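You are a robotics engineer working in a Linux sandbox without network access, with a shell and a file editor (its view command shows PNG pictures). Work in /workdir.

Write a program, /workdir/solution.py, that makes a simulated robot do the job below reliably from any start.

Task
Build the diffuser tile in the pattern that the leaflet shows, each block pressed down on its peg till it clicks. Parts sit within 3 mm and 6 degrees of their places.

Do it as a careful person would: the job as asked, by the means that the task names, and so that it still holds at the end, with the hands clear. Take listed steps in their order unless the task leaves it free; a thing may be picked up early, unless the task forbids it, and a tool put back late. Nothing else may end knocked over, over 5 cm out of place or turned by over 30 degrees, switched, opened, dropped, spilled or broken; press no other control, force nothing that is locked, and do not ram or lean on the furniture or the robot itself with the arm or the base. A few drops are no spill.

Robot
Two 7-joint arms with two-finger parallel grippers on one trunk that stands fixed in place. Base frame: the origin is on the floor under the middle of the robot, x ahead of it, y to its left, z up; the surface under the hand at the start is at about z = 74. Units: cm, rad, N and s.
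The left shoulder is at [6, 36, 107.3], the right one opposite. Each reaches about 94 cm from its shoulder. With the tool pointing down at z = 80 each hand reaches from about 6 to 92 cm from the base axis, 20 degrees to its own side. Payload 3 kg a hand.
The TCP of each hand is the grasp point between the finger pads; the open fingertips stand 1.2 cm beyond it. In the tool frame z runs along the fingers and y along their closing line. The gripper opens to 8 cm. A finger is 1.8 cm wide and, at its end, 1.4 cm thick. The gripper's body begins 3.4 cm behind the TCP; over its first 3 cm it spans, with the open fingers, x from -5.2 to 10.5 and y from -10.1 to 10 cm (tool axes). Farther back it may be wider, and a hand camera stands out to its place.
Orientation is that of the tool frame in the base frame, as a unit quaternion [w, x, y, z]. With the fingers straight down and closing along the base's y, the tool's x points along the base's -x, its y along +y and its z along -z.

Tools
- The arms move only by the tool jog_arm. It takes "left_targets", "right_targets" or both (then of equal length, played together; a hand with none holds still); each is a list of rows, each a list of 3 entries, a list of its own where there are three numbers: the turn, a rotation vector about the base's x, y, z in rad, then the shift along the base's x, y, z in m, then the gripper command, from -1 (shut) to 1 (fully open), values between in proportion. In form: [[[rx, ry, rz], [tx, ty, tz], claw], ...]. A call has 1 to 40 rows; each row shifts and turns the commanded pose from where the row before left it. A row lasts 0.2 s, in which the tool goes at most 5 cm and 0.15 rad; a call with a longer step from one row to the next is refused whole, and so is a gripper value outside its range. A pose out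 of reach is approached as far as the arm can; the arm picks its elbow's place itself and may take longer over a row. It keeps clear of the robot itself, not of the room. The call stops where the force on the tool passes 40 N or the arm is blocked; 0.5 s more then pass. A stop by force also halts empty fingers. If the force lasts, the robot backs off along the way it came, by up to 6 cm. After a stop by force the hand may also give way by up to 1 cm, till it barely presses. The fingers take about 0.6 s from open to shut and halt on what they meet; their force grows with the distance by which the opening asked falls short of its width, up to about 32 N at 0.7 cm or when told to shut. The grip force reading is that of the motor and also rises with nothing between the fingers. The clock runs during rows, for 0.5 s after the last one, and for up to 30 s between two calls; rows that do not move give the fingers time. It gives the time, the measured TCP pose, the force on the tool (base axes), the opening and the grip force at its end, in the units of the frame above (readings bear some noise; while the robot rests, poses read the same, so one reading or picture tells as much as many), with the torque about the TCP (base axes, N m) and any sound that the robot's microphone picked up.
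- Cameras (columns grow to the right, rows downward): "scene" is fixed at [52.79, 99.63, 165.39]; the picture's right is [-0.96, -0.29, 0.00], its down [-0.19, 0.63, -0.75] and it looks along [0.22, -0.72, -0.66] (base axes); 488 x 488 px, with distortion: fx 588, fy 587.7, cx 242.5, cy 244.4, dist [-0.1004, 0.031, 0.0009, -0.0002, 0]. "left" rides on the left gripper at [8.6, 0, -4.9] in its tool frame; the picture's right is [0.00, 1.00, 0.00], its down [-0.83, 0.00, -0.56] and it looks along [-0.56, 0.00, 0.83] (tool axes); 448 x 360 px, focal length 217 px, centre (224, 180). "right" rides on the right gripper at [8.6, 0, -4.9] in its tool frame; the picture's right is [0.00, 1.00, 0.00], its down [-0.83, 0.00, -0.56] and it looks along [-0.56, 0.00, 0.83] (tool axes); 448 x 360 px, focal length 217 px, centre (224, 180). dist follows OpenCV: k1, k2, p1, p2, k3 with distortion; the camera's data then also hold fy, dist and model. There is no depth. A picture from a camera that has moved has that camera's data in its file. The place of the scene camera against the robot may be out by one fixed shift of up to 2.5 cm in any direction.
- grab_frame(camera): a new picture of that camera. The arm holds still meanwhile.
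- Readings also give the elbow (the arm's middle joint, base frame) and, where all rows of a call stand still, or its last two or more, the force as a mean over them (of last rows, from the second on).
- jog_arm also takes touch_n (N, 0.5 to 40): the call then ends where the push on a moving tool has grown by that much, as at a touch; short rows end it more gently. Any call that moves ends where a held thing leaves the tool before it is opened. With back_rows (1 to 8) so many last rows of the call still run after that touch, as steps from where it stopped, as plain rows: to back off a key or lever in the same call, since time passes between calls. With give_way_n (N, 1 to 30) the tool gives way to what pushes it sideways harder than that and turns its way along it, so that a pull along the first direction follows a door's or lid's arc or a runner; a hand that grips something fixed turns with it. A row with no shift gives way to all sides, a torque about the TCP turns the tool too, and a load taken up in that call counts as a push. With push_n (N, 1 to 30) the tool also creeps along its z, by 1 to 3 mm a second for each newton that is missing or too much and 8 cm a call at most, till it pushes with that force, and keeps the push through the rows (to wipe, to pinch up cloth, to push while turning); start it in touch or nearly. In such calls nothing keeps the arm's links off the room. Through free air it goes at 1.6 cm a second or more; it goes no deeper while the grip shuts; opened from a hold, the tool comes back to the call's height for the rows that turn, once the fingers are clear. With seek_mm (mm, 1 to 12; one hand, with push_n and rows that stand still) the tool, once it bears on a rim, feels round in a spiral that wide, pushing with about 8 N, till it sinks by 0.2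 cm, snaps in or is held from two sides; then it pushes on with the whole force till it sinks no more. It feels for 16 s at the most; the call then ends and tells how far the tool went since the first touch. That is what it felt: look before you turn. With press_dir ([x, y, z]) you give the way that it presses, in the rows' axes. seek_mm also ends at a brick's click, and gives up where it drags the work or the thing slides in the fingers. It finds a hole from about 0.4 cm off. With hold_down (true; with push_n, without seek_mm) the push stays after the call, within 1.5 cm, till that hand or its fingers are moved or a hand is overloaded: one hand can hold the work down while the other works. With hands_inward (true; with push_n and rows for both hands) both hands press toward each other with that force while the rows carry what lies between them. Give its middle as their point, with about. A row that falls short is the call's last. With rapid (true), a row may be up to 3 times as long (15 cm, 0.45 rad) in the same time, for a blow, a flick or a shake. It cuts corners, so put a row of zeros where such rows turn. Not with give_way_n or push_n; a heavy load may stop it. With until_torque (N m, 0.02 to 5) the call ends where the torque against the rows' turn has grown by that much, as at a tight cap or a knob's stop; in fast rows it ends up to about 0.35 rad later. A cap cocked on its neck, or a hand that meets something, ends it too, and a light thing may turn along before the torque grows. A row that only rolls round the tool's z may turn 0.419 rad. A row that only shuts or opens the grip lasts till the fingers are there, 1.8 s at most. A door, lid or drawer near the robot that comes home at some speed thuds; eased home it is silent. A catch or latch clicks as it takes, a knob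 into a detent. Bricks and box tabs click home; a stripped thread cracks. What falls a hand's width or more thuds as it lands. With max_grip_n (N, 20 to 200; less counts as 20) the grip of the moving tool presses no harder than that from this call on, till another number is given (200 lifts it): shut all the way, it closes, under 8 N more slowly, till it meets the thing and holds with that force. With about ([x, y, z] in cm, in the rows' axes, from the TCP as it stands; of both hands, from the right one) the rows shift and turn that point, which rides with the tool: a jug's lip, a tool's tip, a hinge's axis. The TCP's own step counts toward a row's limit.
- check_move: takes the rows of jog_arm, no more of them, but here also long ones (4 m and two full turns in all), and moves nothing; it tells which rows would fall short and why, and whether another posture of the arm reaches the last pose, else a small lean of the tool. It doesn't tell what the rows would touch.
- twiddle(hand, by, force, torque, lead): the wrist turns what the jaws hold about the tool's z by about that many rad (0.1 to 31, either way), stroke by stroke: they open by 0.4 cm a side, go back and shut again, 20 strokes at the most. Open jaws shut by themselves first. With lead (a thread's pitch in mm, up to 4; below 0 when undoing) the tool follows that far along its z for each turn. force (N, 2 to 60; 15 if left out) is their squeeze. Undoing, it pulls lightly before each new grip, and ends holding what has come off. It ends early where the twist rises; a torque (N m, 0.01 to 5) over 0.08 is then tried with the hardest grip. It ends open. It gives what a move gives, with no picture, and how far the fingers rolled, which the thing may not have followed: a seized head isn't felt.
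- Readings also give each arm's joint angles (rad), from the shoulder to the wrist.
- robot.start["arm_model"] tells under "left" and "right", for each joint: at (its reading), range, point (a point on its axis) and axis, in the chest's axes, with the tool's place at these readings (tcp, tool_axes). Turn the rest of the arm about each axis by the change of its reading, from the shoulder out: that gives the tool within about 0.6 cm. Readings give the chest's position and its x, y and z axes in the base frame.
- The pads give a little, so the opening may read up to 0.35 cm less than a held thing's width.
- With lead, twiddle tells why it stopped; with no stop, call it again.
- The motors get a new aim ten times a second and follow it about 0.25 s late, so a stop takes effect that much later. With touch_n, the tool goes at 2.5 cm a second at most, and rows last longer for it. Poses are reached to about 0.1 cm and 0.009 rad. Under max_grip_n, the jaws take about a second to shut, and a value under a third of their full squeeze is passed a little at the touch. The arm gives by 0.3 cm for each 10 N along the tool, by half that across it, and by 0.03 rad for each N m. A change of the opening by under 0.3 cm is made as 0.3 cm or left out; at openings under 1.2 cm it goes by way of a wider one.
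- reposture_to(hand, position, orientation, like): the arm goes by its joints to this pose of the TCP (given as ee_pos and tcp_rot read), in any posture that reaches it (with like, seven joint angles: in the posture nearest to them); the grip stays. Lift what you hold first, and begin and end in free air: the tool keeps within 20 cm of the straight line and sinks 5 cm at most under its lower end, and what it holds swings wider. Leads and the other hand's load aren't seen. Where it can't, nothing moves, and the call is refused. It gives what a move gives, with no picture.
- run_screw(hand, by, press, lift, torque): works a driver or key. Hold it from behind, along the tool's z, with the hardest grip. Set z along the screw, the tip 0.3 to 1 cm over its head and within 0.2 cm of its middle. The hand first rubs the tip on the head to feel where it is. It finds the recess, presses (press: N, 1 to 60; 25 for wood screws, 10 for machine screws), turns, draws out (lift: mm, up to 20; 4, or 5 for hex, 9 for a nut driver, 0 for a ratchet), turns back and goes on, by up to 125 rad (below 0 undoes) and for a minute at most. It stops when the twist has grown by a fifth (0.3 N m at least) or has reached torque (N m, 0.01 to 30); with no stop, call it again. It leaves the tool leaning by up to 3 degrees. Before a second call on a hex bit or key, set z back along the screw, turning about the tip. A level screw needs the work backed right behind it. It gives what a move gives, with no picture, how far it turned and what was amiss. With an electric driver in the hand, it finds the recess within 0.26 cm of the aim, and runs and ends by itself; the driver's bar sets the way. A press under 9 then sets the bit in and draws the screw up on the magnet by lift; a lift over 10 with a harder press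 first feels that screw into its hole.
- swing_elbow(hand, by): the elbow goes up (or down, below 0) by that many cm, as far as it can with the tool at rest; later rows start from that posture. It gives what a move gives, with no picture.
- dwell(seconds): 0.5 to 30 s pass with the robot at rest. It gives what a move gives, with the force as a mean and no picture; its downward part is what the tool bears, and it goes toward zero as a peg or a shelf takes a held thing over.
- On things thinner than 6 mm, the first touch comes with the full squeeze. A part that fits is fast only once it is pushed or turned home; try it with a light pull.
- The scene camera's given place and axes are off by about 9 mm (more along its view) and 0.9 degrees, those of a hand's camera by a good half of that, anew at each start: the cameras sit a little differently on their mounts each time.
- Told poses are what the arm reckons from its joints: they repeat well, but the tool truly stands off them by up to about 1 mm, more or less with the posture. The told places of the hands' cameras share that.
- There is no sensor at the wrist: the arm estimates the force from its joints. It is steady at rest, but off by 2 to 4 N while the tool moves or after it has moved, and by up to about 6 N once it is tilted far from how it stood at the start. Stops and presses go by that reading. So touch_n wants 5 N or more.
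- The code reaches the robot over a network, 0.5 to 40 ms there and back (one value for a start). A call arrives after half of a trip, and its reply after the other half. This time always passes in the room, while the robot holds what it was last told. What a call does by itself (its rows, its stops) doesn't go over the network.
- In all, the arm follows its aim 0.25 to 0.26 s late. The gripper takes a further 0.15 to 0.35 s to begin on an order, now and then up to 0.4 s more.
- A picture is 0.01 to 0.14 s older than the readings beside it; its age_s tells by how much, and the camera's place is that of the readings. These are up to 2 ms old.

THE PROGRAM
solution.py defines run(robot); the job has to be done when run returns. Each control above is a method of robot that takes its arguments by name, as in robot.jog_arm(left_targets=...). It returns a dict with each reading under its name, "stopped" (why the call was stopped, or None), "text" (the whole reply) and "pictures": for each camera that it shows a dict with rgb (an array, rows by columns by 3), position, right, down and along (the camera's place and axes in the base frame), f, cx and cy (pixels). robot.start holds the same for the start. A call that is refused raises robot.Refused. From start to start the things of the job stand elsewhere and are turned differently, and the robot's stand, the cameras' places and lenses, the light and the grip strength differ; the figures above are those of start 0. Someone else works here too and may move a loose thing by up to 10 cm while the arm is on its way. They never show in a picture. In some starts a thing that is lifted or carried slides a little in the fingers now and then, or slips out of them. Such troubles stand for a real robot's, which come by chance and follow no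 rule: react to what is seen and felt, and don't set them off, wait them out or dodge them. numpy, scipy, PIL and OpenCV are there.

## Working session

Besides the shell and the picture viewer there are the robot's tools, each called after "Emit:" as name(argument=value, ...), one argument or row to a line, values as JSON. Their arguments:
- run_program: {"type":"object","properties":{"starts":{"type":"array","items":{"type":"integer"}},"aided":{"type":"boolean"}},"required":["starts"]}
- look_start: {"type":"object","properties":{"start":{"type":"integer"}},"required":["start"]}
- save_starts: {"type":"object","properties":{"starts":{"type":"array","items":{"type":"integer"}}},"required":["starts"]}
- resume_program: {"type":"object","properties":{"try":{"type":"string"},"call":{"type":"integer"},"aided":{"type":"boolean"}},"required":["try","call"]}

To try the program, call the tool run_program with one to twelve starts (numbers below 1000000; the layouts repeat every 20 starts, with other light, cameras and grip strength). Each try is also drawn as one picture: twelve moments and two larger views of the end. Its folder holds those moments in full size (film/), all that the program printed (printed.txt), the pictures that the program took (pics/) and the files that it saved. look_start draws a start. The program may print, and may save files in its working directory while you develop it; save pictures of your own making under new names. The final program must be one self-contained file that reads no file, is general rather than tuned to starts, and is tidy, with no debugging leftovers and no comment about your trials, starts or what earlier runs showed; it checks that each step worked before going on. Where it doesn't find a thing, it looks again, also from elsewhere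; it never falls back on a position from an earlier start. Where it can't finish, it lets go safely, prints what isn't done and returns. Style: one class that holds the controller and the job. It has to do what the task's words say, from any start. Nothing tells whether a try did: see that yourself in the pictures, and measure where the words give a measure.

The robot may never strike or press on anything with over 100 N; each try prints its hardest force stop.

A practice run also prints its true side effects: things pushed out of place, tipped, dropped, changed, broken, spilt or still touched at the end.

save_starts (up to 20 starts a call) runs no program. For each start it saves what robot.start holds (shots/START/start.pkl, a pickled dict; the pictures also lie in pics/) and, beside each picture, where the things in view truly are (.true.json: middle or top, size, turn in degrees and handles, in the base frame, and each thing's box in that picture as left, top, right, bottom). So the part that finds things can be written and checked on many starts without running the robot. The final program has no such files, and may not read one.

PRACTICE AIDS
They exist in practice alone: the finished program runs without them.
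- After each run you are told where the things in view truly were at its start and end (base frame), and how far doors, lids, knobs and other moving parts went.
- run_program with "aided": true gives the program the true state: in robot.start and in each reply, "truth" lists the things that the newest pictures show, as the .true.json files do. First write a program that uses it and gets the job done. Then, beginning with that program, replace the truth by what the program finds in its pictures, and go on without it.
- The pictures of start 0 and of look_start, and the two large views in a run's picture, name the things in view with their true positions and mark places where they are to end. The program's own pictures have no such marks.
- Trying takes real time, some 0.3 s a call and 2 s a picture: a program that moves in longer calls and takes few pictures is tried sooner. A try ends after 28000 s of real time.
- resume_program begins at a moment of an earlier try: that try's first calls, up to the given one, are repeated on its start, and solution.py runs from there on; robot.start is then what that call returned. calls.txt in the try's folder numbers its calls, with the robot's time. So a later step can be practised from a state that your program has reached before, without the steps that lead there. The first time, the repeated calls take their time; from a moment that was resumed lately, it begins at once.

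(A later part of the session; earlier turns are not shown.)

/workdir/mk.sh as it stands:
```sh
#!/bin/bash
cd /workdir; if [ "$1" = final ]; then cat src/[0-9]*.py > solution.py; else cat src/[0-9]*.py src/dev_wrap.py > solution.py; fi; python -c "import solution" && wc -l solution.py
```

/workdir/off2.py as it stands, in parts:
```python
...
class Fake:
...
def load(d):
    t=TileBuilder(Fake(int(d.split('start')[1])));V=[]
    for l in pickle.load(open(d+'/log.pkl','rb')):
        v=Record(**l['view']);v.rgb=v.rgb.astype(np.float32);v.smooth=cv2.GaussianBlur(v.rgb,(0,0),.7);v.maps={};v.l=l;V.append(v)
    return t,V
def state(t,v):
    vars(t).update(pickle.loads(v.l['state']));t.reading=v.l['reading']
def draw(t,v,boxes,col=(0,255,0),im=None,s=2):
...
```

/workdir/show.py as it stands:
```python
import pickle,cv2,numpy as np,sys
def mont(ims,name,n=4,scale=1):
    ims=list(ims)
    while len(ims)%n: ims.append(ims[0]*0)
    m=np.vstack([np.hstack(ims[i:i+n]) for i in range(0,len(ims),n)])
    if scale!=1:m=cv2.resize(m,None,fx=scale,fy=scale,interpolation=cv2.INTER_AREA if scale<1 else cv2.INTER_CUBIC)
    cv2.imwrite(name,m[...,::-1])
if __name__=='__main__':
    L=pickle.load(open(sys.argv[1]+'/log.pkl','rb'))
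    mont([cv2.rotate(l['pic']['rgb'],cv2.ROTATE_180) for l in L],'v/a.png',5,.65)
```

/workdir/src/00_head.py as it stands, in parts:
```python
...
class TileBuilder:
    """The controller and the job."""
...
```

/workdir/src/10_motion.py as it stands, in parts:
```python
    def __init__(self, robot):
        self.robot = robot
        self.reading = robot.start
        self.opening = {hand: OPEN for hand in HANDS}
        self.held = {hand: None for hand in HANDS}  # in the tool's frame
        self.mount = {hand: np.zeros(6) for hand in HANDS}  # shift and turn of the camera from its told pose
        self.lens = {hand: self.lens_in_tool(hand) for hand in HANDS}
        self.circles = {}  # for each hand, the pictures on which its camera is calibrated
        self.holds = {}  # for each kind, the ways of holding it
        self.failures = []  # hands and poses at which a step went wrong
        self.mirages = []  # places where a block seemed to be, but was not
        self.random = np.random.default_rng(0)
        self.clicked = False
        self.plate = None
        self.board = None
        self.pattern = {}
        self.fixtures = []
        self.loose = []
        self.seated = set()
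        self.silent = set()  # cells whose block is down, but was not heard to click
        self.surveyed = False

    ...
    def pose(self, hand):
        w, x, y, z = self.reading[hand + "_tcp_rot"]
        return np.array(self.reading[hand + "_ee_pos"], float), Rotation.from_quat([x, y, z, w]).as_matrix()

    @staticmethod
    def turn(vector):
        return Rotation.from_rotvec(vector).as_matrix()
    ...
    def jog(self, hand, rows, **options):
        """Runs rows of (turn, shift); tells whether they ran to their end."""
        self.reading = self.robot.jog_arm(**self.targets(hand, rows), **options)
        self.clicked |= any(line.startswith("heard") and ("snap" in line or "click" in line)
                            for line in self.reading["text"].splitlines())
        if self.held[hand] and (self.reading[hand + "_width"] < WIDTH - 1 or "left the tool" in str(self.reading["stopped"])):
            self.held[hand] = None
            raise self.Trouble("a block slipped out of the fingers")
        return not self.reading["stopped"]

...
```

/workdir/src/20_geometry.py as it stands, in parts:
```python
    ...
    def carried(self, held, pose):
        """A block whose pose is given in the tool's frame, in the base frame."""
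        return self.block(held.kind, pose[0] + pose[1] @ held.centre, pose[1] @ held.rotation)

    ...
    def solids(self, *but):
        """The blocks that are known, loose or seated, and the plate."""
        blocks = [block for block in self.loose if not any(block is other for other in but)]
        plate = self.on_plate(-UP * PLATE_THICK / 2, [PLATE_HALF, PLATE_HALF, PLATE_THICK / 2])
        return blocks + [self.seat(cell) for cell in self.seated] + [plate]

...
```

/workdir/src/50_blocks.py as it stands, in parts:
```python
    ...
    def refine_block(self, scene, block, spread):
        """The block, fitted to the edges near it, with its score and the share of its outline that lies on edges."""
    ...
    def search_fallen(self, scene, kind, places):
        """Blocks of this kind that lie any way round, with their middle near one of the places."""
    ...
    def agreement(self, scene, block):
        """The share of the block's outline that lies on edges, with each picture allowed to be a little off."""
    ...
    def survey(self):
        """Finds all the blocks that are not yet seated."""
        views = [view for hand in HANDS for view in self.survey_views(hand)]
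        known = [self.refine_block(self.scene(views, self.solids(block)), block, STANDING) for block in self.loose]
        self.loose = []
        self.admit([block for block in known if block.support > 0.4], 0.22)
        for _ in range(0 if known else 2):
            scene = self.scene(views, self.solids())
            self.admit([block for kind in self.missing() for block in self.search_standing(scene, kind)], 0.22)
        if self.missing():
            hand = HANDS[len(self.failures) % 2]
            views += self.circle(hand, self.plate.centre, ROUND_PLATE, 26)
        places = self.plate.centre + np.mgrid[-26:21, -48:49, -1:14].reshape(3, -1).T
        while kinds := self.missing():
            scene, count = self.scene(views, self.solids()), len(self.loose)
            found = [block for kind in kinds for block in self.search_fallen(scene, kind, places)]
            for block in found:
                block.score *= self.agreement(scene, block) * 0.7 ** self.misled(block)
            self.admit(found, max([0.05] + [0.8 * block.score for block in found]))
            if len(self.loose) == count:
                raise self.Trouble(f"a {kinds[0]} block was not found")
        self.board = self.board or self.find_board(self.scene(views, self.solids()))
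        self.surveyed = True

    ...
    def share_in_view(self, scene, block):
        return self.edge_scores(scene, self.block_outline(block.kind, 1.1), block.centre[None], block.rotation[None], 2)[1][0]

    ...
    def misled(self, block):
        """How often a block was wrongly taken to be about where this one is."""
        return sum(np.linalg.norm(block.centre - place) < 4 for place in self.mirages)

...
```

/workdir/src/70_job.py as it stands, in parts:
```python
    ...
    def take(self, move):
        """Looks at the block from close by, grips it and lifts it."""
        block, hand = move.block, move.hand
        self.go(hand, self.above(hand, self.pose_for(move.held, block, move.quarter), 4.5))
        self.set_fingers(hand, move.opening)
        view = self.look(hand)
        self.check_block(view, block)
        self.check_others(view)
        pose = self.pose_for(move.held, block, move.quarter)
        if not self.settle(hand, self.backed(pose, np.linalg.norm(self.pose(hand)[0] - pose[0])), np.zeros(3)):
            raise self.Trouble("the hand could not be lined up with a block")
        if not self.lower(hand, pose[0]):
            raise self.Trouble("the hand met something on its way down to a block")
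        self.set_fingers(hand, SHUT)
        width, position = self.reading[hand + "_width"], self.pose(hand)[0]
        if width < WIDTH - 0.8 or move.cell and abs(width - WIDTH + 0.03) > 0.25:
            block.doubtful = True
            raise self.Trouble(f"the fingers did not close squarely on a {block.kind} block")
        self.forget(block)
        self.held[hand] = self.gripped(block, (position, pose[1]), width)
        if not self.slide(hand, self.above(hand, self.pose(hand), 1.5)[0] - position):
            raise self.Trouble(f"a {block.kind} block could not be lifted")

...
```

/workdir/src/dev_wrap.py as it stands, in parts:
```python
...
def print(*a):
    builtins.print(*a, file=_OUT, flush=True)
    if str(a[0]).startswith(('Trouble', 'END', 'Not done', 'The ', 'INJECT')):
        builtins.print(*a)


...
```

```bash
cd /workdir && python - <<'E'
def sub(p,a,b):
    s=open(p).read();assert s.count(a)==1,(p,a,s.count(a));open(p,'w').write(s.replace(a,b))
sub('src/50_blocks.py','''        places = self.plate.centre + np.mgrid[-26:21, -48:49, -1:14].reshape(3, -1).T
        while kinds''','''        while kinds''')
sub('src/50_blocks.py','''            found = [block for kind in kinds for block in self.search_fallen(scene, kind, places)]
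            for block in found:
                block.score *= self.agreement(scene, block) * 0.7 ** self.misled(block)
''','''            found = [block for kind in kinds for block in self.search_lost(scene, kind)]
''')
sub('src/50_blocks.py','''    @staticmethod
    def distinct(''','''    def search_lost(self, scene, kind):
        """The same, in ever wider rings round the place where a block was last handled, till one is clearly seen."""
        places = self.plate.centre + np.mgrid[-26:21, -48:49, -1:14].reshape(3, -1).T
        middle = self.plate.centre if self.handled_at is None else self.handled_at
        rings, found = np.digitize(np.linalg.norm((places - middle)[:, :2], axis=1), (7, 12, 18, 28)), []
        for ring in np.unique(rings):
            for block in self.search_fallen(scene, kind, places[rings == ring]):
                block.score *= self.agreement(scene, block) * 0.7 ** self.misled(block)
                found.append(block)
            if any(block.score > 0.22 for block in found):
                break
        return found

    @staticmethod
    def distinct(''')
sub('src/00_head.py','''        self.random =''','''        self.handled_at = None  # where a block was last reached for, or lost
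        self.random =''')
sub('src/10_motion.py','''            self.held[hand] = None
            raise''','''            self.held[hand], self.handled_at = None, self.pose(hand)[0]
            raise''')
sub('src/70_job.py','''        block, hand = move.block, move.hand
''','''        block, hand, self.handled_at = move.block, move.hand, move.block.centre
''')
sub('src/70_job.py','tries=7','tries=10')
E
cat > t35.py <<'E'
from off2 import *
t,V=load('runs/015_start37')
for first in (140,160):
    state(t,V[first+13]);t.handled_at=np.array([71.9,19.96,89]);t.mirages=[]
    views=V[first:first+14]
    t.loose=[b for b in t.loose if np.linalg.norm(b.centre[:2]-[68.8,22.8])>3 and not b.doubtful and not (b.kind=='birch' and b.centre[1]>38)]
    scene=t.scene(views,t.solids())
    for k in range(4):
        t0=time.time();f=sorted(t.search_lost(scene,'birch'),key=lambda b:-b.score)
        print([(b.centre.round(0).tolist(),round(float(b.score),2)) for b in f[:3]],round(time.time()-t0,1))
E
python t35.py; ./mk.sh
```

```text
[([69.0, 23.0, 78.0], 0.29), ([69.0, 23.0, 78.0], 0.29), ([69.0, 23.0, 78.0], 0.29)] 13.7
[([69.0, 23.0, 78.0], 0.29), ([69.0, 23.0, 78.0], 0.29), ([69.0, 23.0, 78.0], 0.29)] 4.8
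[([69.0, 23.0, 78.0], 0.29), ([69.0, 23.0, 78.0], 0.29), ([69.0, 22.0, 79.0], 0.15)] 4.9
[([69.0, 23.0, 78.0], 0.29), ([69.0, 23.0, 78.0], 0.29), ([69.0, 23.0, 78.0], 0.29)] 5.1
[([69.0, 23.0, 78.0], 0.3), ([69.0, 22.0, 79.0], 0.15), ([69.0, 23.0, 78.0], 0.12)] 13.9
[([69.0, 23.0, 78.0], 0.3), ([69.0, 22.0, 79.0], 0.15), ([69.0, 23.0, 79.0], 0.11)] 5.0
[([69.0, 23.0, 78.0], 0.3), ([69.0, 22.0, 79.0], 0.14), ([69.0, 22.0, 78.0], 0.11)] 4.9
[([69.0, 23.0, 78.0], 0.3), ([69.0, 22.0, 79.0], 0.15), ([69.0, 23.0, 78.0], 0.11)] 5.0
1812 solution.pyTraceback (most recent call last):
  File "<stdin>", line 26, in <module>
  File "<stdin>", line 2, in sub
AssertionError: ('src/00_head.py', '        self.random =', 0)
```

```bash
cd /workdir && python - <<'E'
def sub(p,a,b):
    s=open(p).read();assert s.count(a)==1,(p,a,s.count(a));open(p,'w').write(s.replace(a,b))
import glob
f=[p for p in glob.glob('src/[0-9]*.py') if 'self.random = ' in open(p).read()];print(f)
sub(f[0],'''        self.random = ''','''        self.handled_at = None  # where a block was last reached for, or lost
        self.random = ''')
sub('src/10_motion.py','''            self.held[hand] = None
            raise''','''            self.held[hand], self.handled_at = None, self.pose(hand)[0]
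            raise''')
sub('src/70_job.py','''        block, hand = move.block, move.hand
''','''        block, hand, self.handled_at = move.block, move.hand, move.block.centre
''')
sub('src/70_job.py','tries=7','tries=10')
E
./mk.sh; grep -c handled_at solution.py; python -m pyflakes solution.py 2>&1 | head
```

```text
['src/10_motion.py']
1813 solution.py
4
python3.13: No module named pyflakes
```

Emit:
run_program(
  starts=[44,45,46,47,48,49,50,51],
  aided=true,
)

```text
start 44: the program ran to its end; ended at 979 s after 527 calls; force stops 0; side effects: none; picture: runs/016_start44/film.png
truly, at the start (base frame, cm): tall walnut block middle [82.5, 26.5, 81.1], turned -97.0 degrees; tall walnut block middle [82.5, -4.5, 81.1], turned -90.0 degrees; tall walnut block middle [82.5, 33.8, 81.1], turned -92.0 degrees; long oak block middle [82.5, -11.8, 79.8], turned -95.0 degrees; long oak block middle [73.5, 26.5, 79.8], turned -86.0 degrees; long oak block middle [73.5, -4.5, 79.8], turned -89.0 degrees; long oak block middle [73.5, 33.8, 79.8], turned -85.0 degrees; medium cedar block middle [73.5, -11.8, 78.6], turned -87.0 degrees; medium cedar block middle [73.5, 41.0, 78.6], turned -97.0 degrees; medium cedar block middle [73.5, -19.0, 78.6], turned -89.0 degrees; medium cedar block middle [64.5, 26.5, 78.6], turned -93.0 degrees; short birch block middle [64.5, -4.5, 77.3], turned -98.0 degrees; short birch block middle [64.5, 33.8, 77.3], turned -95.0 degrees; short birch block middle [64.5, -11.8, 77.3], turned -94.0 degrees; short birch block middle [64.5, 41.0, 77.3], turned -91.0 degrees; blue patch plug middle [80.2, -29.4, 74.7], turned 0.0 degrees
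truly, at the end (base frame, cm): tall walnut block middle [72.8, 13.2, 82.9], turned -91.0 degrees; tall walnut block middle [77.1, 4.6, 82.9], turned -90.0 degrees; tall walnut block middle [81.4, 17.5, 82.9], turned 0.0 degrees; long oak block middle [68.5, 4.6, 81.7], turned -90.0 degrees; long oak block middle [77.1, 13.2, 81.7], turned -180.0 degrees; long oak block middle [81.4, 8.9, 81.7], turned -180.0 degrees; long oak block middle [68.5, 17.5, 81.7], turned -180.0 degrees; medium cedar block middle [72.8, 8.9, 80.4], turned 0.0 degrees; medium cedar block middle [77.1, 17.5, 80.4], turned 0.0 degrees; medium cedar block middle [68.5, 13.2, 80.4], turned -90.0 degrees; medium cedar block middle [81.4, 4.6, 80.4], turned -90.0 degrees; short birch block middle [68.5, 8.9, 79.2], turned -90.0 degrees; short birch block middle [81.4, 13.2, 79.2], turned -90.0 degrees; short birch block middle [72.8, 4.6, 79.2], turned 179.0 degrees; short birch block middle [72.8, 17.5, 79.2], turned -180.0 degrees; reel deck rewind button middle [54.0, 77.5, 89.4], slid to -0.0 (shut 0.0, open 0.2)
truly, parts that move: reel deck rewind button slides from 0 (shut) to 2 (open) mm: -0 at the start, -0 to -0 on the way, -0 at the end
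Trouble: a birch block is no longer where it was
Trouble: a cedar block is no longer where it was
INJECT drop at [77.06 17.48 87.74] row 38 of 39
Trouble: a block slipped out of the fingers
INJECT drop at [73.57 19.08 97.61] row 27 of 30
Trouble: a block slipped out of the fingers
The tile is built.
END seated 15 calls 527 views 134 real 1068 cpu 123

start 45: the program ran to its end; ended at 2268 s after 1209 calls; force stops 0; side effects: none; picture: runs/016_start45/film.png
truly, at the start (base frame, cm): tall walnut block middle [82.5, 26.5, 81.1], turned -97.0 degrees; tall walnut block middle [82.5, -4.5, 81.1], turned -90.0 degrees; tall walnut block middle [82.5, 33.8, 81.1], turned -92.0 degrees; long oak block middle [82.5, -11.8, 79.8], turned -95.0 degrees; long oak block middle [73.5, 26.5, 79.8], turned -86.0 degrees; long oak block middle [73.5, -4.5, 79.8], turned -89.0 degrees; long oak block middle [73.5, 33.8, 79.8], turned -85.0 degrees; medium cedar block middle [73.5, -11.8, 78.6], turned -87.0 degrees; medium cedar block middle [73.5, 41.0, 78.6], turned -97.0 degrees; medium cedar block middle [73.5, -19.0, 78.6], turned -89.0 degrees; medium cedar block middle [64.5, 26.5, 78.6], turned -93.0 degrees; short birch block middle [64.5, -4.5, 77.3], turned -98.0 degrees; short birch block middle [64.5, 33.8, 77.3], turned -95.0 degrees; short birch block middle [64.5, -11.8, 77.3], turned -94.0 degrees; short birch block middle [64.5, 41.0, 77.3], turned -91.0 degrees; blue patch plug middle [80.2, -29.4, 74.7], turned 0.0 degrees
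truly, at the end (base frame, cm): tall walnut block middle [72.8, 13.1, 82.9], turned 0.0 degrees; tall walnut block middle [77.1, 4.5, 82.9], turned -180.0 degrees; tall walnut block middle [81.4, 17.4, 82.9], turned -90.0 degrees; long oak block middle [68.5, 4.5, 81.7], turned -90.0 degrees; long oak block middle [77.1, 13.1, 81.7], turned -90.0 degrees; long oak block middle [81.4, 8.8, 81.7], turned -180.0 degrees; long oak block middle [68.5, 17.4, 81.7], turned 180.0 degrees; medium cedar block middle [72.8, 8.8, 80.4], turned 0.0 degrees; medium cedar block middle [77.1, 17.4, 80.4], turned 0.0 degrees; medium cedar block middle [81.4, 4.5, 80.4], turned 90.0 degrees; medium cedar block middle [68.5, 13.1, 80.4], turned -180.0 degrees; short birch block middle [68.5, 8.8, 79.2], turned -90.0 degrees; short birch block middle [81.4, 13.1, 79.2], turned -90.0 degrees; short birch block middle [72.8, 4.5, 79.2], turned 180.0 degrees; short birch block middle [72.8, 17.4, 79.2], turned 179.0 degrees
INJECT drop at [63.75 -9.28 88.3 ] row 13 of 24
Trouble: a block slipped out of the fingers
INJECT drop at [63.58 17.   85.8 ] row 8 of 14
Trouble: a block slipped out of the fingers
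INJECT drop at [ 61.57 -19.41  82.71] row 23 of 27
Trouble: a block slipped out of the fingers
INJECT drop at [ 61.14 -20.06  82.3 ] row 5 of 32
Trouble: a block slipped out of the fingers
INJECT drop at [79.77  6.92 92.75] row 26 of 28
Trouble: a block slipped out of the fingers
Trouble: the hand met something on its way down to a block
INJECT drop at [80.03  6.83 93.02] row 33 of 35
Trouble: a block slipped out of the fingers
INJECT drop at [78.   -3.15 97.48] row 11 of 16
Trouble: a block slipped out of the fingers
INJECT drop at [ 65.91 -12.56  87.65] row 27 of 36
Trouble: a block slipped out of the fingers
INJECT drop at [ 64.62 -13.72  89.15] row 33 of 40
Trouble: a block slipped out of the fingers
INJECT drop at [67.05 -9.28 82.54] row 19 of 21
Trouble: a block slipped out of the fingers
The tile is built.
END seated 15 calls 1209 views 340 real 2272 cpu 320

start 46: the program ran to its end; ended at 995 s after 529 calls; force stops 0; side effects: none; picture: runs/016_start46/film.png
truly, at the start (base frame, cm): tall walnut block middle [82.5, 26.5, 81.1], turned -97.0 degrees; tall walnut block middle [82.5, -4.5, 81.1], turned -90.0 degrees; tall walnut block middle [82.5, 33.8, 81.1], turned -92.0 degrees; long oak block middle [82.5, -11.8, 79.8], turned -95.0 degrees; long oak block middle [73.5, 26.5, 79.8], turned -86.0 degrees; long oak block middle [73.5, -4.5, 79.8], turned -89.0 degrees; long oak block middle [73.5, 33.8, 79.8], turned -85.0 degrees; medium cedar block middle [73.5, -11.8, 78.6], turned -87.0 degrees; medium cedar block middle [73.5, 41.0, 78.6], turned -97.0 degrees; medium cedar block middle [73.5, -19.0, 78.6], turned -89.0 degrees; medium cedar block middle [64.5, 26.5, 78.6], turned -93.0 degrees; short birch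 block middle [64.5, -4.5, 77.3], turned -98.0 degrees; short birch block middle [64.5, 33.8, 77.3], turned -95.0 degrees; short birch block middle [64.5, -11.8, 77.3], turned -94.0 degrees; short birch block middle [64.5, 41.0, 77.3], turned -91.0 degrees; blue patch plug middle [80.2, -29.4, 74.7], turned 0.0 degrees
truly, at the end (base frame, cm): tall walnut block middle [72.8, 13.1, 82.9], turned 0.0 degrees; tall walnut block middle [77.1, 4.5, 82.9], turned -90.0 degrees; tall walnut block middle [81.4, 17.4, 82.9], turned -90.0 degrees; long oak block middle [68.5, 4.5, 81.7], turned -90.0 degrees; long oak block middle [77.1, 13.1, 81.7], turned -180.0 degrees; long oak block middle [81.4, 8.8, 81.7], turned -90.0 degrees; long oak block middle [68.5, 17.4, 81.7], turned 180.0 degrees; medium cedar block middle [72.8, 8.8, 80.4], turned 0.0 degrees; medium cedar block middle [77.1, 17.4, 80.4], turned 0.0 degrees; medium cedar block middle [68.5, 13.1, 80.4], turned -90.0 degrees; medium cedar block middle [81.4, 4.5, 80.4], turned 180.0 degrees; short birch block middle [68.5, 8.8, 79.2], turned -90.0 degrees; short birch block middle [81.4, 13.1, 79.2], turned -90.0 degrees; short birch block middle [72.8, 4.5, 79.2], turned 0.0 degrees; short birch block middle [72.8, 17.4, 79.2], turned -180.0 degrees
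INJECT drop at [65.37 -1.9  83.45] row 8 of 13
Trouble: a block slipped out of the fingers
INJECT drop at [ 64.62 -11.81  80.29] row 2 of 31
Trouble: a block slipped out of the fingers
INJECT drop at [65.21 -2.04 81.27] row 1 of 10
Trouble: a block slipped out of the fingers
The tile is built.
END seated 15 calls 529 views 119 real 1124 cpu 116

start 47: the program ran to its end; ended at 1891 s after 1018 calls; force stops 0; side effects: none; picture: runs/016_start47/film.png
truly, at the start (base frame, cm): tall walnut block middle [82.5, 26.5, 81.1], turned -97.0 degrees; tall walnut block middle [82.5, -4.5, 81.1], turned -90.0 degrees; tall walnut block middle [82.5, 33.8, 81.1], turned -92.0 degrees; long oak block middle [82.5, -11.8, 79.8], turned -95.0 degrees; long oak block middle [73.5, 26.5, 79.8], turned -86.0 degrees; long oak block middle [73.5, -4.5, 79.8], turned -89.0 degrees; long oak block middle [73.5, 33.8, 79.8], turned -85.0 degrees; medium cedar block middle [73.5, -11.8, 78.6], turned -87.0 degrees; medium cedar block middle [73.5, 41.0, 78.6], turned -97.0 degrees; medium cedar block middle [73.5, -19.0, 78.6], turned -89.0 degrees; medium cedar block middle [64.5, 26.5, 78.6], turned -93.0 degrees; short birch block middle [64.5, -4.5, 77.3], turned -98.0 degrees; short birch block middle [64.5, 33.8, 77.3], turned -95.0 degrees; short birch block middle [64.5, -11.8, 77.3], turned -94.0 degrees; short birch block middle [64.5, 41.0, 77.3], turned -91.0 degrees; red patch plug middle [80.2, 51.4, 74.7], turned -180.0 degrees
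truly, at the end (base frame, cm): tall walnut block middle [72.8, 13.1, 82.9], turned 0.0 degrees; tall walnut block middle [77.1, 4.5, 82.9], turned -89.0 degrees; tall walnut block middle [81.4, 17.4, 82.9], turned -90.0 degrees; long oak block middle [68.5, 4.5, 81.7], turned -90.0 degrees; long oak block middle [77.1, 13.1, 81.7], turned -180.0 degrees; long oak block middle [81.4, 8.8, 81.7], turned -179.0 degrees; long oak block middle [68.5, 17.4, 81.7], turned -180.0 degrees; medium cedar block middle [72.8, 8.8, 80.4], turned 0.0 degrees; medium cedar block middle [81.4, 4.5, 80.4], turned -89.0 degrees; medium cedar block middle [68.5, 13.1, 80.4], turned -89.0 degrees; medium cedar block middle [77.1, 17.4, 80.4], turned -180.0 degrees; short birch block middle [68.5, 8.8, 79.2], turned -89.0 degrees; short birch block middle [81.4, 13.1, 79.2], turned -89.0 degrees; short birch block middle [72.8, 4.5, 79.2], turned 0.0 degrees; short birch block middle [72.8, 17.4, 79.2], turned -90.0 degrees
INJECT drop at [66.07  1.82 85.65] row 29 of 33
Trouble: a block slipped out of the fingers
INJECT drop at [59.61  2.87 85.5 ] row 26 of 32
Trouble: a block slipped out of the fingers
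INJECT drop at [64.64 40.94 80.85] row 2 of 35
Trouble: a block slipped out of the fingers
INJECT drop at [63.62 21.09 83.97] row 31 of 40
Trouble: a block slipped out of the fingers
INJECT drop at [68.88 19.67 87.64] row 7 of 11
Trouble: a block slipped out of the fingers
INJECT drop at [ 59.85 -11.17  87.3 ] row 32 of 39
Trouble: a block slipped out of the fingers
INJECT drop at [60.81  5.66 83.31] row 9 of 22
Trouble: a block slipped out of the fingers
INJECT drop at [69.89 -2.96 92.54] row 17 of 21
Trouble: a block slipped out of the fingers
INJECT drop at [78.26 -2.97 95.24] row 10 of 16
Trouble: a block slipped out of the fingers
The tile is built.
END seated 15 calls 1018 views 281 real 2026 cpu 277

start 48: the program ran to its end; ended at 1904 s after 1030 calls; force stops 0; side effects: none; picture: runs/016_start48/film.png
truly, at the start (base frame, cm): tall walnut block middle [82.5, 26.5, 81.1], turned -97.0 degrees; tall walnut block middle [82.5, -4.5, 81.1], turned -90.0 degrees; tall walnut block middle [82.5, 33.8, 81.1], turned -92.0 degrees; long oak block middle [82.5, -11.8, 79.8], turned -95.0 degrees; long oak block middle [73.5, 26.5, 79.8], turned -86.0 degrees; long oak block middle [73.5, -4.5, 79.8], turned -89.0 degrees; long oak block middle [73.5, 33.8, 79.8], turned -85.0 degrees; medium cedar block middle [73.5, -11.8, 78.6], turned -87.0 degrees; medium cedar block middle [73.5, 41.0, 78.6], turned -97.0 degrees; medium cedar block middle [73.5, -19.0, 78.6], turned -89.0 degrees; medium cedar block middle [64.5, 26.5, 78.6], turned -93.0 degrees; short birch block middle [64.5, -4.5, 77.3], turned -98.0 degrees; short birch block middle [64.5, 33.8, 77.3], turned -95.0 degrees; short birch block middle [64.5, -11.8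, 77.3], turned -94.0 degrees; short birch block middle [64.5, 41.0, 77.3], turned -91.0 degrees; blue patch plug middle [80.2, -29.4, 74.7], turned 0.0 degrees
truly, at the end (base frame, cm): tall walnut block middle [72.8, 13.2, 82.9], turned 90.0 degrees; tall walnut block middle [77.1, 4.6, 82.9], turned 0.0 degrees; tall walnut block middle [81.4, 17.5, 82.9], turned -90.0 degrees; long oak block middle [68.5, 4.6, 81.7], turned -90.0 degrees; long oak block middle [68.5, 17.5, 81.7], turned -90.0 degrees; long oak block middle [81.4, 8.9, 81.7], turned -90.0 degrees; long oak block middle [77.1, 13.2, 81.7], turned -180.0 degrees; medium cedar block middle [72.8, 8.9, 80.4], turned 0.0 degrees; medium cedar block middle [77.1, 17.5, 80.4], turned 0.0 degrees; medium cedar block middle [68.5, 13.2, 80.4], turned -90.0 degrees; medium cedar block middle [81.4, 4.6, 80.4], turned -90.0 degrees; short birch block middle [68.5, 8.9, 79.2], turned -90.0 degrees; short birch block middle [81.4, 13.2, 79.2], turned -90.0 degrees; short birch block middle [72.8, 4.6, 79.2], turned -180.0 degrees; short birch block middle [72.8, 17.5, 79.2], turned -180.0 degrees
INJECT drop at [59.5  12.33 82.28] row 22 of 30
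Trouble: a block slipped out of the fingers
INJECT drop at [77.09 17.55 87.74] row 40 of 40
Trouble: a block slipped out of the fingers
INJECT drop at [80.    2.95 87.46] row 33 of 37
Trouble: a block slipped out of the fingers
Trouble: a cedar block is not where it seemed to be
INJECT drop at [59.59 -2.5  87.95] row 26 of 26
Trouble: a block slipped out of the fingers
Trouble: a block slipped out of the fingers
INJECT drop at [ 72.81 -14.56  83.31] row 15 of 36
Trouble: a block slipped out of the fingers
INJECT drop at [69.73 25.05 86.65] row 11 of 25
Trouble: a block slipped out of the fingers
INJECT drop at [59.56 -3.15 87.46] row 9 of 35
Trouble: a block slipped out of the fingers
INJECT drop at [59.42 -3.06 87.28] row 3 of 39
Trouble: a block slipped out of the fingers
INJECT drop at [73.77 25.13 97.57] row 28 of 34
Trouble: a block slipped out of the fingers
INJECT drop at [59.54 -2.89 87.31] row 8 of 27
Trouble: a block slipped out of the fingers
The tile is built.
END seated 15 calls 1030 views 312 real 1925 cpu 294

start 49: the program ran to its end; ended at 1632 s after 894 calls; force stops 1, the hardest at 59 N; side effects: df block6 is still touched; picture: runs/016_start49/film.png
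truly, at the start (base frame, cm): tall walnut block middle [82.5, 26.5, 81.1], turned -97.0 degrees; tall walnut block middle [82.5, -4.5, 81.1], turned -90.0 degrees; tall walnut block middle [82.5, 33.8, 81.1], turned -92.0 degrees; long oak block middle [82.5, -11.8, 79.8], turned -95.0 degrees; long oak block middle [73.5, 26.5, 79.8], turned -86.0 degrees; long oak block middle [73.5, -4.5, 79.8], turned -89.0 degrees; long oak block middle [73.5, 33.8, 79.8], turned -85.0 degrees; medium cedar block middle [73.5, -11.8, 78.6], turned -87.0 degrees; medium cedar block middle [73.5, 41.0, 78.6], turned -97.0 degrees; medium cedar block middle [73.5, -19.0, 78.6], turned -89.0 degrees; medium cedar block middle [64.5, 26.5, 78.6], turned -93.0 degrees; short birch block middle [64.5, -4.5, 77.3], turned -98.0 degrees; short birch block middle [64.5, 33.8, 77.3], turned -95.0 degrees; short birch block middle [64.5, -11.8, 77.3], turned -94.0 degrees; short birch block middle [64.5, 41.0, 77.3], turned -91.0 degrees; diffuser back plate middle [75.0, 11.0, 77.2], turned -90.0 degrees
truly, at the end (base frame, cm): tall walnut block middle [82.5, 26.5, 81.1], turned -97.0 degrees; tall walnut block middle [82.5, -4.5, 81.1], turned -90.0 degrees; tall walnut block middle [82.5, 33.8, 81.1], turned -92.0 degrees; long oak block middle [68.5, 4.6, 81.7], turned -90.0 degrees; long oak block middle [68.5, 17.5, 81.7], turned -90.0 degrees; long oak block middle [81.4, 8.9, 81.7], turned -90.0 degrees; long oak block middle [63.5, 35.2, 80.0], turned -90.0 degrees; medium cedar block middle [72.8, 8.9, 80.4], turned 0.0 degrees; medium cedar block middle [77.1, 17.5, 80.4], turned 0.0 degrees; medium cedar block middle [68.5, 13.2, 80.4], turned -90.0 degrees; medium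 cedar block middle [81.4, 4.6, 80.4], turned 179.0 degrees; short birch block middle [68.5, 8.9, 79.2], turned -90.0 degrees; short birch block middle [81.4, 13.2, 79.2], turned -90.0 degrees; short birch block middle [72.8, 4.6, 79.2], turned -180.0 degrees; short birch block middle [72.8, 17.5, 79.2], turned -179.0 degrees; red patch plug middle [80.2, 51.4, 74.7], turned -180.0 degrees
INJECT drop at [64.55 -4.47 80.37] row 1 of 13
Trouble: a block slipped out of the fingers
INJECT drop at [67.71 19.4  92.58] row 33 of 35
Trouble: a block slipped out of the fingers
INJECT drop at [ 67.09 -12.71  84.91] row 7 of 33
Trouble: a block slipped out of the fingers
INJECT drop at [75.83  7.4  95.13] row 23 of 26
Trouble: a block slipped out of the fingers
Trouble: a oak block was not found
Trouble: a oak block is no longer where it was
INJECT drop at [ 66.07 -10.94  81.89] row 14 of 24
Trouble: a block slipped out of the fingers
Trouble: a oak block is no longer where it was
INJECT drop at [ 66.12 -10.87  81.63] row 19 of 24
Trouble: the left arm did not get where it was sent
Trouble: the left arm did not get where it was sent
Trouble: the left arm did not get where it was sent
Trouble: a block met something on its way down
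Not done: a block met something on its way down.  Blocks still to be seated: 0 birch, 0 cedar, 1 oak, 3 walnut.
Trouble: a block met something on its way down
Trouble: a block met something on its way down
Trouble: a block met something on its way down
The hands could not be cleared: a block met something on its way down.
END seated 11 calls 894 views 241 real 1732 cpu 222

start 50: the program ran to its end; ended at 1900 s after 1029 calls; force stops 0; side effects: none; picture: runs/016_start50/film.png
truly, at the start (base frame, cm): tall walnut block middle [82.5, 26.5, 81.1], turned -97.0 degrees; tall walnut block middle [82.5, -4.5, 81.1], turned -90.0 degrees; tall walnut block middle [82.5, 33.8, 81.1], turned -92.0 degrees; long oak block middle [82.5, -11.8, 79.8], turned -95.0 degrees; long oak block middle [73.5, 26.5, 79.8], turned -86.0 degrees; long oak block middle [73.5, -4.5, 79.8], turned -89.0 degrees; long oak block middle [73.5, 33.8, 79.8], turned -85.0 degrees; medium cedar block middle [73.5, -11.8, 78.6], turned -87.0 degrees; medium cedar block middle [73.5, 41.0, 78.6], turned -97.0 degrees; medium cedar block middle [73.5, -19.0, 78.6], turned -89.0 degrees; medium cedar block middle [64.5, 26.5, 78.6], turned -93.0 degrees; short birch block middle [64.5, -4.5, 77.3], turned -98.0 degrees; short birch block middle [64.5, 33.8, 77.3], turned -95.0 degrees; short birch block middle [64.5, -11.8, 77.3], turned -94.0 degrees; short birch block middle [64.5, 41.0, 77.3], turned -91.0 degrees; blue patch plug middle [80.2, -29.4, 74.7], turned 0.0 degrees
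truly, at the end (base frame, cm): tall walnut block middle [72.8, 13.2, 82.9], turned 0.0 degrees; tall walnut block middle [77.1, 4.6, 82.9], turned -90.0 degrees; tall walnut block middle [81.4, 17.5, 82.9], turned -90.0 degrees; long oak block middle [68.5, 4.6, 81.7], turned -91.0 degrees; long oak block middle [77.1, 13.2, 81.7], turned -89.0 degrees; long oak block middle [81.4, 8.9, 81.7], turned 90.0 degrees; long oak block middle [68.5, 17.5, 81.7], turned 180.0 degrees; medium cedar block middle [72.8, 8.9, 80.4], turned 0.0 degrees; medium cedar block middle [77.1, 17.5, 80.4], turned 90.0 degrees; medium cedar block middle [68.5, 13.2, 80.4], turned -90.0 degrees; medium cedar block middle [81.4, 4.6, 80.4], turned 180.0 degrees; short birch block middle [68.5, 8.9, 79.2], turned -90.0 degrees; short birch block middle [81.4, 13.2, 79.2], turned -90.0 degrees; short birch block middle [72.8, 4.6, 79.2], turned 180.0 degrees; short birch block middle [72.8, 17.5, 79.2], turned -90.0 degrees
truly, parts that move: reel deck stop button slides from 0 (shut) to 2 (open) mm: -0 at the start, -0 to -0 on the way, -0 at the end
INJECT drop at [65.17 30.13 86.16] row 22 of 33
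Trouble: a block slipped out of the fingers
Trouble: a birch block was not found
Trouble: a block slipped out of the fingers
Trouble: a birch block was not found
Trouble: a birch block is no longer where it was
Trouble: a birch block is no longer where it was
Trouble: a birch block is no longer where it was
Trouble: a birch block is no longer where it was
INJECT drop at [73.09 17.44 83.6 ] row 31 of 32
Trouble: a block slipped out of the fingers
INJECT drop at [63.69 21.18 87.52] row 35 of 40
Trouble: a block slipped out of the fingers
Trouble: a block slipped out of the fingers
INJECT drop at [73.43 -1.04 92.72] row 11 of 17
Trouble: a block slipped out of the fingers
The tile is built.
END seated 15 calls 1029 views 293 real 1996 cpu 300

start 51: the program ran to its end; ended at 1235 s after 723 calls; force stops 5, the hardest at 49 N; side effects: df block1 is still touched; picture: runs/016_start51/film.png
truly, at the start (base frame, cm): tall walnut block middle [82.5, 26.5, 81.1], turned -97.0 degrees; tall walnut block middle [82.5, -4.5, 81.1], turned -90.0 degrees; tall walnut block middle [82.5, 33.8, 81.1], turned -92.0 degrees; long oak block middle [82.5, -11.8, 79.8], turned -95.0 degrees; long oak block middle [73.5, 26.5, 79.8], turned -86.0 degrees; long oak block middle [73.5, -4.5, 79.8], turned -89.0 degrees; long oak block middle [73.5, 33.8, 79.8], turned -85.0 degrees; medium cedar block middle [73.5, -11.8, 78.6], turned -87.0 degrees; medium cedar block middle [73.5, 41.0, 78.6], turned -97.0 degrees; medium cedar block middle [73.5, -19.0, 78.6], turned -89.0 degrees; medium cedar block middle [64.5, 26.5, 78.6], turned -93.0 degrees; short birch block middle [64.5, -4.5, 77.3], turned -98.0 degrees; short birch block middle [64.5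, 33.8, 77.3], turned -95.0 degrees; short birch block middle [64.5, -11.8, 77.3], turned -94.0 degrees; short birch block middle [64.5, 41.0, 77.3], turned -91.0 degrees; reel deck speed knob middle [29.5, 77.5, 90.0], turned to 0.0 degrees (shut 0.0, open 60.0)
truly, at the end (base frame, cm): tall walnut block middle [72.8, 13.2, 82.9], turned 0.0 degrees; tall walnut block middle [70.7, -15.1, 80.9], turned 90.0 degrees; tall walnut block middle [81.4, 17.5, 82.9], turned 1.0 degrees; long oak block middle [68.5, 4.6, 81.7], turned -90.0 degrees; long oak block middle [77.1, 13.2, 81.7], turned -180.0 degrees; long oak block middle [81.4, 8.9, 81.7], turned -179.0 degrees; long oak block middle [68.5, 17.5, 81.7], turned -180.0 degrees; medium cedar block middle [72.8, 8.9, 80.4], turned 0.0 degrees; medium cedar block middle [77.1, 17.5, 80.4], turned 0.0 degrees; medium cedar block middle [68.5, 13.2, 80.4], turned -90.0 degrees; medium cedar block middle [81.4, 4.6, 80.4], turned 90.0 degrees; short birch block middle [68.5, 8.9, 79.2], turned -90.0 degrees; short birch block middle [81.4, 13.2, 79.2], turned -90.0 degrees; short birch block middle [72.8, 4.6, 79.2], turned -180.0 degrees; short birch block middle [72.8, 17.5, 79.2], turned -180.0 degrees; blue patch plug middle [80.2, -29.4, 74.7], turned 0.0 degrees
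truly, parts that move: reel deck speed knob turns from 0 (shut) to 60 (open) degrees: 0 at the start, 0 to 0 on the way, 0 at the end; reel deck rewind button slides from 0 (shut) to 2 (open) mm: -0 at the start, -0 to -0 on the way, -0 at the end
INJECT drop at [64.6  -4.57 80.89] row 3 of 12
Trouble: a block slipped out of the fingers
INJECT drop at [59.7  -2.2  82.32] row 28 of 30
Trouble: a block slipped out of the fingers
INJECT drop at [82.34 25.04 88.3 ] row 8 of 17
Trouble: a block slipped out of the fingers
INJECT drop at [82.57 -4.36 87.27] row 2 of 16
Trouble: a block slipped out of the fingers
Trouble: a block slipped out of the fingers
INJECT drop at [ 66.87 -12.18  83.28] row 33 of 40
Trouble: the right arm did not get where it was sent
Trouble: the right arm did not get where it was sent
Trouble: the right arm did not get where it was sent
Trouble: the right arm did not get where it was sent
Trouble: the right arm did not get where it was sent
Trouble: a block met something on its way down
Trouble: a block met something on its way down
Trouble: a block met something on its way down
Not done: a block met something on its way down.  Blocks still to be seated: 0 birch, 0 cedar, 0 oak, 1 walnut.
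Trouble: a block met something on its way down
Trouble: a block met something on its way down
Trouble: a block met something on its way down
The hands could not be cleared: a block met something on its way down.
END seated 14 calls 723 views 165 real 1372 cpu 147
```

```bash
cd /workdir && f(){ grep -v "look left\|look right\|survey_views" ; }; echo 49; awk '/INJECT drop at \[ 66.12/{f=1} f' runs/016_start49/trace.txt | f | cut -c1-200 | head -32; echo 51; awk '/INJECT drop at \[ 66.87/{f=1} f' runs/016_start51/trace.txt | f | cut -c1-200 | head -16
```

```text
49
INJECT drop at [ 66.12 -10.87  81.63] row 19 of 24
        truth: long oak block [66.9, -10.9, 79.9] yaw 6.0 tilt 0
      #857 t1577 l 6r  [ 66.11 -10.95  83.57] F [ 0.7 -1.4  0.1] w 4.02 29.1  
!! TROUBLE the left arm did not get where it was sent
Trouble: the left arm did not get where it was sent
>> recover
        truth: long oak block [66.9, -10.9, 82.8] yaw 6.0 tilt 0
      #858 t1578 l 2r  [ 66.11 -10.93  86.52] F [ 0.3 -2.6 -1.1] w 4.02 29.5  
>> set_down left
   low_way left ([ 61.98 -15.98  80.13] yaw-180 ax[ 0.82  0.   -0.57]) -> [([ 66.11 -10.93  80.13] yaw-173 ax[ 0.71  0.09 -0.7 ]), ([ 66.11 -10.93  80.13] yaw-180 ax[ 0.82  0.   -0.57]), ([ 61.98 -15.
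        truth: long oak block [67.2, -10.8, 80.7] yaw 7.0 tilt 0
      #861 t1580 l 11r  [ 66.33 -10.92  82.54] F [ 1.9 -2.2 -1.7] w 3.99 29.5 STOP stopped in row 4 (left hand): the force on the tool passed its limit at 59 N (the readings 
!! TROUBLE the left arm did not get where it was sent
Trouble: the left arm did not get where it was sent
>> recover
        truth: long oak block [67.2, -11.0, 83.8] yaw 7.0 tilt 0
      #862 t1581 l 2r  [ 66.28 -11.05  85.61] F [ 0.2 -1.  -0.7] w 3.99 29.1  
>> set_down left
   low_way left ([ 61.98 -15.98  80.13] yaw-180 ax[ 0.82  0.   -0.57]) -> [([ 66.28 -11.05  80.13] yaw-173 ax[ 0.72  0.09 -0.69]), ([ 66.28 -11.05  80.13] yaw-180 ax[ 0.82  0.   -0.57]), ([ 61.98 -15.
        truth: long oak block [63.6, -15.7, 80.0] yaw 1.0 tilt 8
      #865 t1583 l 10r  [ 62.24 -15.65  80.93] F [ 2.4  4.1 17. ] w 3.99 28.9  
!! TROUBLE the left arm did not get where it was sent
Trouble: the left arm did not get where it was sent
>> recover
        truth: long oak block [63.3, -16.0, 82.3] yaw 0.0 tilt 7
      #866 t1584 l 2r  [ 61.96 -15.99  83.15] F [ 1.  -4.4 -2.2] w 3.99 29.2  
>> set_down left
   low_way left ([67.23 32.48 80.13] yaw90 ax[ 0.   -0.82 -0.57]) -> None (0.7s)
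        truth: long oak block [67.3, 30.4, 87.9] yaw -90.0 tilt 36
      #868 t1594 l 40r  [67.26 32.44 88.04] F [ 2.8 -2.4 -0.5] w 3.99 28.8  
        truth: long oak block [67.3, 30.5, 80.2] yaw -90.0 tilt 37
      #869 t1595 l 4r  [67.29 32.55 80.27] F [ 2.9 -2.4  3. ] w 3.99 29.3  
51
INJECT drop at [ 66.87 -12.18  83.28] row 33 of 40
        truth: tall walnut block [67.5, -12.9, 81.1] yaw 135.0 tilt 1
      #651 t1182 r 6r  [ 66.89 -12.28  85.36] F [-2.1  3.4  0.9] w 4.0 41.0  
        truth: tall walnut block [67.7, -14.1, 81.2] yaw 129.0 tilt 3
        truth: long oak block [77.1, 13.2, 81.6] yaw -180.0 tilt 0
      #652 t1183 r 4r  [ 67.13 -13.61  85.46] F [-1.8  4.   5.7] w 4.0 40.8  
!! TROUBLE the right arm did not get where it was sent
Trouble: the right arm did not get where it was sent
>> recover
        truth: tall walnut block [67.6, -14.1, 83.9] yaw 129.0 tilt 3
      #653 t1184 r 2r  [ 67.02 -13.69  88.09] F [-0.4  3.2 -2.5] w 4.0 41.3  
>> set_down right
      #654 check short: right hand would fall short: row 6, 7, 8, 9, 10, 11, 12, 13, 14, 15, 16, 17, 18 (row 6: joint 1 at its end (1 is at the shoulder); short by 0.1 cm and 0.052 rad
        truth: tall walnut block [67.2, -13.3, 81.4] yaw 92.0 tilt 18
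      #656 t1187 r 8r  [ 67.19 -13.8   85.1 ] F [-3.2  0.7  3.9] w 4.0 40.9 STOP stopped in row 8 (right hand): the force on the tool passed its limit at 49 N (the reading 
!! TROUBLE the right arm did not get where it was sent
```

```bash
cd /workdir && grep -n "TROUBLE\|INJECT\|truth:\|>> inspect\|examine\|>> take\|look .* view" runs/016_start50/trace.txt | awk '/INJECT drop at \[65.17/{f=1} /INJECT drop at \[73.09/{f=0} f' | awk '/look/{l=$NF;next} {print "v" l, $0}' | sed 's/<views=.*depths=\[. items\]>//' | cut -c1-210
```

```text
v 225:INJECT drop at [65.17 30.13 86.16] row 22 of 33
v 227:!! TROUBLE a block slipped out of the fingers
v55 267:!! TROUBLE a birch block was not found
v69 320:>> inspect <birch [69.23 50.91 75.62] yaw-8.2 z[-0.14 -0.96 -0.25] support=0.65 score=0.17>
v75 334:   examine  <birch [69.23 50.91 75.62] yaw-8.2 z[-0.14 -0.96 -0.25] support=0.65 score=0.17> -> <birch [68.98 50.57 75.79] yaw-7.8 z[ 0. -0.  1.]> (5.9s)
v75 339:>> take <block=<birch [68.98 50.57 75.79] yaw-7.8 z[-0.  0. -1.]> hand=left held=<birch [ 0.03 -0.    1.55] yaw-0.0 z[-0.05 -0.    1.  ]> quarter=0 opening=4.90 cell=None>
v76 347:        truth: short birch block [68.8, 50.5, 75.8] yaw -7.0 tilt 180
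v76 349:        truth: short birch block [68.9, 50.4, 78.7] yaw -8.0 tilt 180
v76 353:        truth: short birch block [59.6, 39.8, 77.3] yaw 178.0 tilt 180
v76 355:!! TROUBLE a block slipped out of the fingers
v90 395:!! TROUBLE a birch block was not found
v104 447:>> inspect <birch [59.72 39.86 77.36] yaw-2.3 z[-0.02 -0.01  1.  ] support=0.91 score=0.17>
v110 461:   examine  <birch [59.72 39.86 77.36] yaw-2.3 z[-0.02 -0.01  1.  ] support=0.91 score=0.17> -> <birch [59.58 39.9  77.4 ] yaw-3.6 z[ 0. -0.  1.]> (5.7s)
v110 465:>> take <block=<birch [59.58 39.9  77.4 ] yaw-3.6 z[-0.  0. -1.]> hand=left held=<birch [-0.41  0.    0.9 ] yaw0.0 z[-0.82  0.    0.57]> quarter=2 cell=None opening=5.60>
v111 474:        truth: short birch block [59.5, 39.7, 78.9] yaw 178.0 tilt 179
v111 477:        truth: short birch block [59.5, 39.7, 78.9] yaw 178.0 tilt 180
v111 479:        truth: short birch block [59.8, 8.9, 81.1] yaw 63.0 tilt 121
v111 481:        truth: short birch block [59.5, -2.3, 80.0] yaw -1.0 tilt 90
v112 487:        truth: short birch block [59.4, -2.2, 78.8] yaw -1.0 tilt 90
v112 489:        truth: short birch block [59.3, -2.2, 77.6] yaw -1.0 tilt 90
v112 493:>> inspect <birch [59.53 -2.31 77.63] yaw-0.5 z[-0.01 -1.    0.  ]>
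v118 508:   examine  <birch [59.53 -2.31 77.63] yaw-0.5 z[-0.01 -1.    0.  ]> -> <birch [59.31 -2.11 77.62] yaw-1.0 z[-0.02 -1.   -0.  ]> (5.8s)
v119 514:>> take <block=<birch [59.31 -2.11 77.62] yaw-1.0 z[-0.02 -1.   -0.  ]> hand=right held=<birch [-0.41  0.    0.9 ] yaw0.0 z[ 0.82  0.   -0.57]> quarter=3 cell=None opening=5.60>
v120 518:!! TROUBLE a birch block is no longer where it was
v128 561:>> take <block=<birch [59.29 -2.1  77.68] yaw-0.8 z[-0.01 -1.   -0.  ] support=0.66 score=0.31> hand=right held=<birch [-0.41  0.    0.9 ] yaw0.0 z[ 0.82  0.   -0.57]> quarter=3 cell=None opening=5.60>
v129 565:!! TROUBLE a birch block is no longer where it was
v137 607:>> take <block=<birch [59.27 -2.09 77.69] yaw-0.6 z[-0.01 -1.   -0.  ] support=0.94 score=0.28> hand=right held=<birch [-0.41  0.    0.9 ] yaw0.0 z[ 0.82  0.   -0.57]> quarter=3 cell=None opening=5.60>
v138 611:!! TROUBLE a birch block is no longer where it was
v146 654:>> take <block=<birch [59.23 -2.19 77.8 ] yaw-0.3 z[-0.01 -1.   -0.  ] support=0.87 score=0.25> hand=right held=<birch [-0.41  0.    0.9 ] yaw0.0 z[ 0.82  0.   -0.57]> quarter=3 cell=None opening=5.60>
v147 658:!! TROUBLE a birch block is no longer where it was
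v155 700:>> take <block=<birch [59.28 -2.14 77.8 ] yaw-1.4 z[-0.02 -1.   -0.  ] support=0.78 score=0.29> hand=left held=<birch [-0.5   0.    1.38] yaw0.0 z[-0.57  0.   -0.82]> quarter=1 cell=None opening=5.60>
v156 708:        truth: short birch block [59.4, -2.2, 77.6] yaw -1.0 tilt 89
v156 710:        truth: short birch block [59.3, -2.2, 79.2] yaw -1.0 tilt 89
v156 713:        truth: short birch block [59.5, -2.6, 79.9] yaw 0.0 tilt 1
v157 717:        truth: short birch block [59.4, -2.3, 79.0] yaw -1.0 tilt 11
v157 720:        truth: short birch block [59.4, -2.3, 78.2] yaw -1.0 tilt 11
v157 722:        truth: short birch block [59.4, -2.3, 77.7] yaw -1.0 tilt 11
v157 724:        truth: short birch block [59.4, -1.9, 77.3] yaw -1.0 tilt 0
v157 727:>> inspect <birch [59.53 -2.33 77.38] yaw-0.5 z[0. 0. 1.]>
v163 742:   examine  <birch [59.53 -2.33 77.38] yaw-0.5 z[0. 0. 1.]> -> <birch [59.36 -1.75 77.38] yaw-1.1 z[-0. -0.  1.]> (5.3s)
v163 744:>> take <block=<birch [59.36 -1.75 77.38] yaw-1.1 z[-0. -0.  1.]> hand=left held=<birch [0.   0.   1.45] yaw0.0 z[ 0.  0. -1.]> quarter=3 cell=(1, 3) opening=5.60>
v164 754:        truth: short birch block [59.4, -1.8, 77.4] yaw -2.0 tilt 1
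v164 756:        truth: short birch block [59.4, -1.8, 78.8] yaw -2.0 tilt 1
```

```bash
cd /workdir && cat > t36.py <<'E'
from off2 import *
out=[]
for d in sorted(glob.glob('runs/01[56]_*')):
    t=TileBuilder(Fake(int(d.split('start')[1])))
    for l in pickle.load(open(d+'/log.pkl','rb')):
        if not l['state']:continue
        s=pickle.loads(l['state']);h=l['view']['hand'];held=s['held'][h]
        if not held:continue
        b=t.carried(held,l['view']['tool'])
        c=[x for x in l['truth'] if held.kind in x['name']]
        if not c:continue
        x=min(c,key=lambda x:np.linalg.norm(b.centre-x['centre']))
        e=np.array(x['centre'])-b.centre;tilt=np.degrees(np.arccos(np.clip(b.rotation[2,2],-1,1)))
        out.append((d[5:],l['view']['n'],held.kind,e,x.get('tilt')-tilt,np.degrees(np.arccos(-held.rotation[2,2]))))
print(len(out))
for o in out:
    if np.linalg.norm(o[3])>0.45 or abs(o[4])>5:print(*o[:4],round(o[4]),'hold',round(o[5]))
t,V=load('runs/016_start50')
v=V[120];state(t,v);b=min(t.loose,key=lambda b:np.linalg.norm(b.centre-[59.3,-2.1,77.6]));sc=t.scene([v],t.solids(b))
f=t.refine_block(sc,b,(0.3,0.3,1e-4,1e-4,1e-4,0.1));print(f.support,f.score,t.share_in_view(sc,b))
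ims=[draw(t,v,[b],s=1)]
b=t.block('birch',[59.6,39.8,77.35],np.eye(3))
for n in (77,78,79):
    state(t,V[n]);ims.append(draw(t,V[n],[b],s=1))
mont(ims,'v/a.png',4)
E
python t36.py | cut -c1-150 | head -50
```

```text
245
015_start43 91 walnut [ 0.17  0.   -1.37] 0 hold 5
016_start48 102 cedar [-0.11 -0.21  0.08] 9 hold 90
016_start48 103 cedar [-0.19 -0.12  0.8 ] 7 hold 90
016_start48 311 walnut [ 0.03  0.02 -1.55] 0 hold 5
016_start49 237 oak [ 0.01 -0.78 -1.82] 37 hold 55
016_start49 238 oak [ 0.68 -0.07 -1.63] 42 hold 55
016_start49 239 oak [ 0.69 -0.03 -1.59] 42 hold 55
016_start49 240 oak [-0.01 -0.73 -1.49] 43 hold 55
016_start51 159 walnut [ 0.08  0.41 -2.31] 38 hold 55
016_start51 160 walnut [ 0.06  0.54 -2.12] 42 hold 55
016_start51 161 walnut [ 0.05  0.62 -2.07] 43 hold 55
016_start51 162 walnut [-0.55 -0.03 -2.09] 43 hold 55
016_start51 163 walnut [-0.01  0.61 -2.1 ] 43 hold 55
016_start51 164 walnut [ 0.    0.59 -1.98] 44 hold 55
0.88 0.050027236667459465 0.5833333333333334/workdir/t36.py:14: RuntimeWarning: invalid value encountered in arccos
  out.append((d[5:],l['view']['n'],held.kind,e,x.get('tilt')-tilt,np.degrees(np.arccos(-held.rotation[2,2]))))
```

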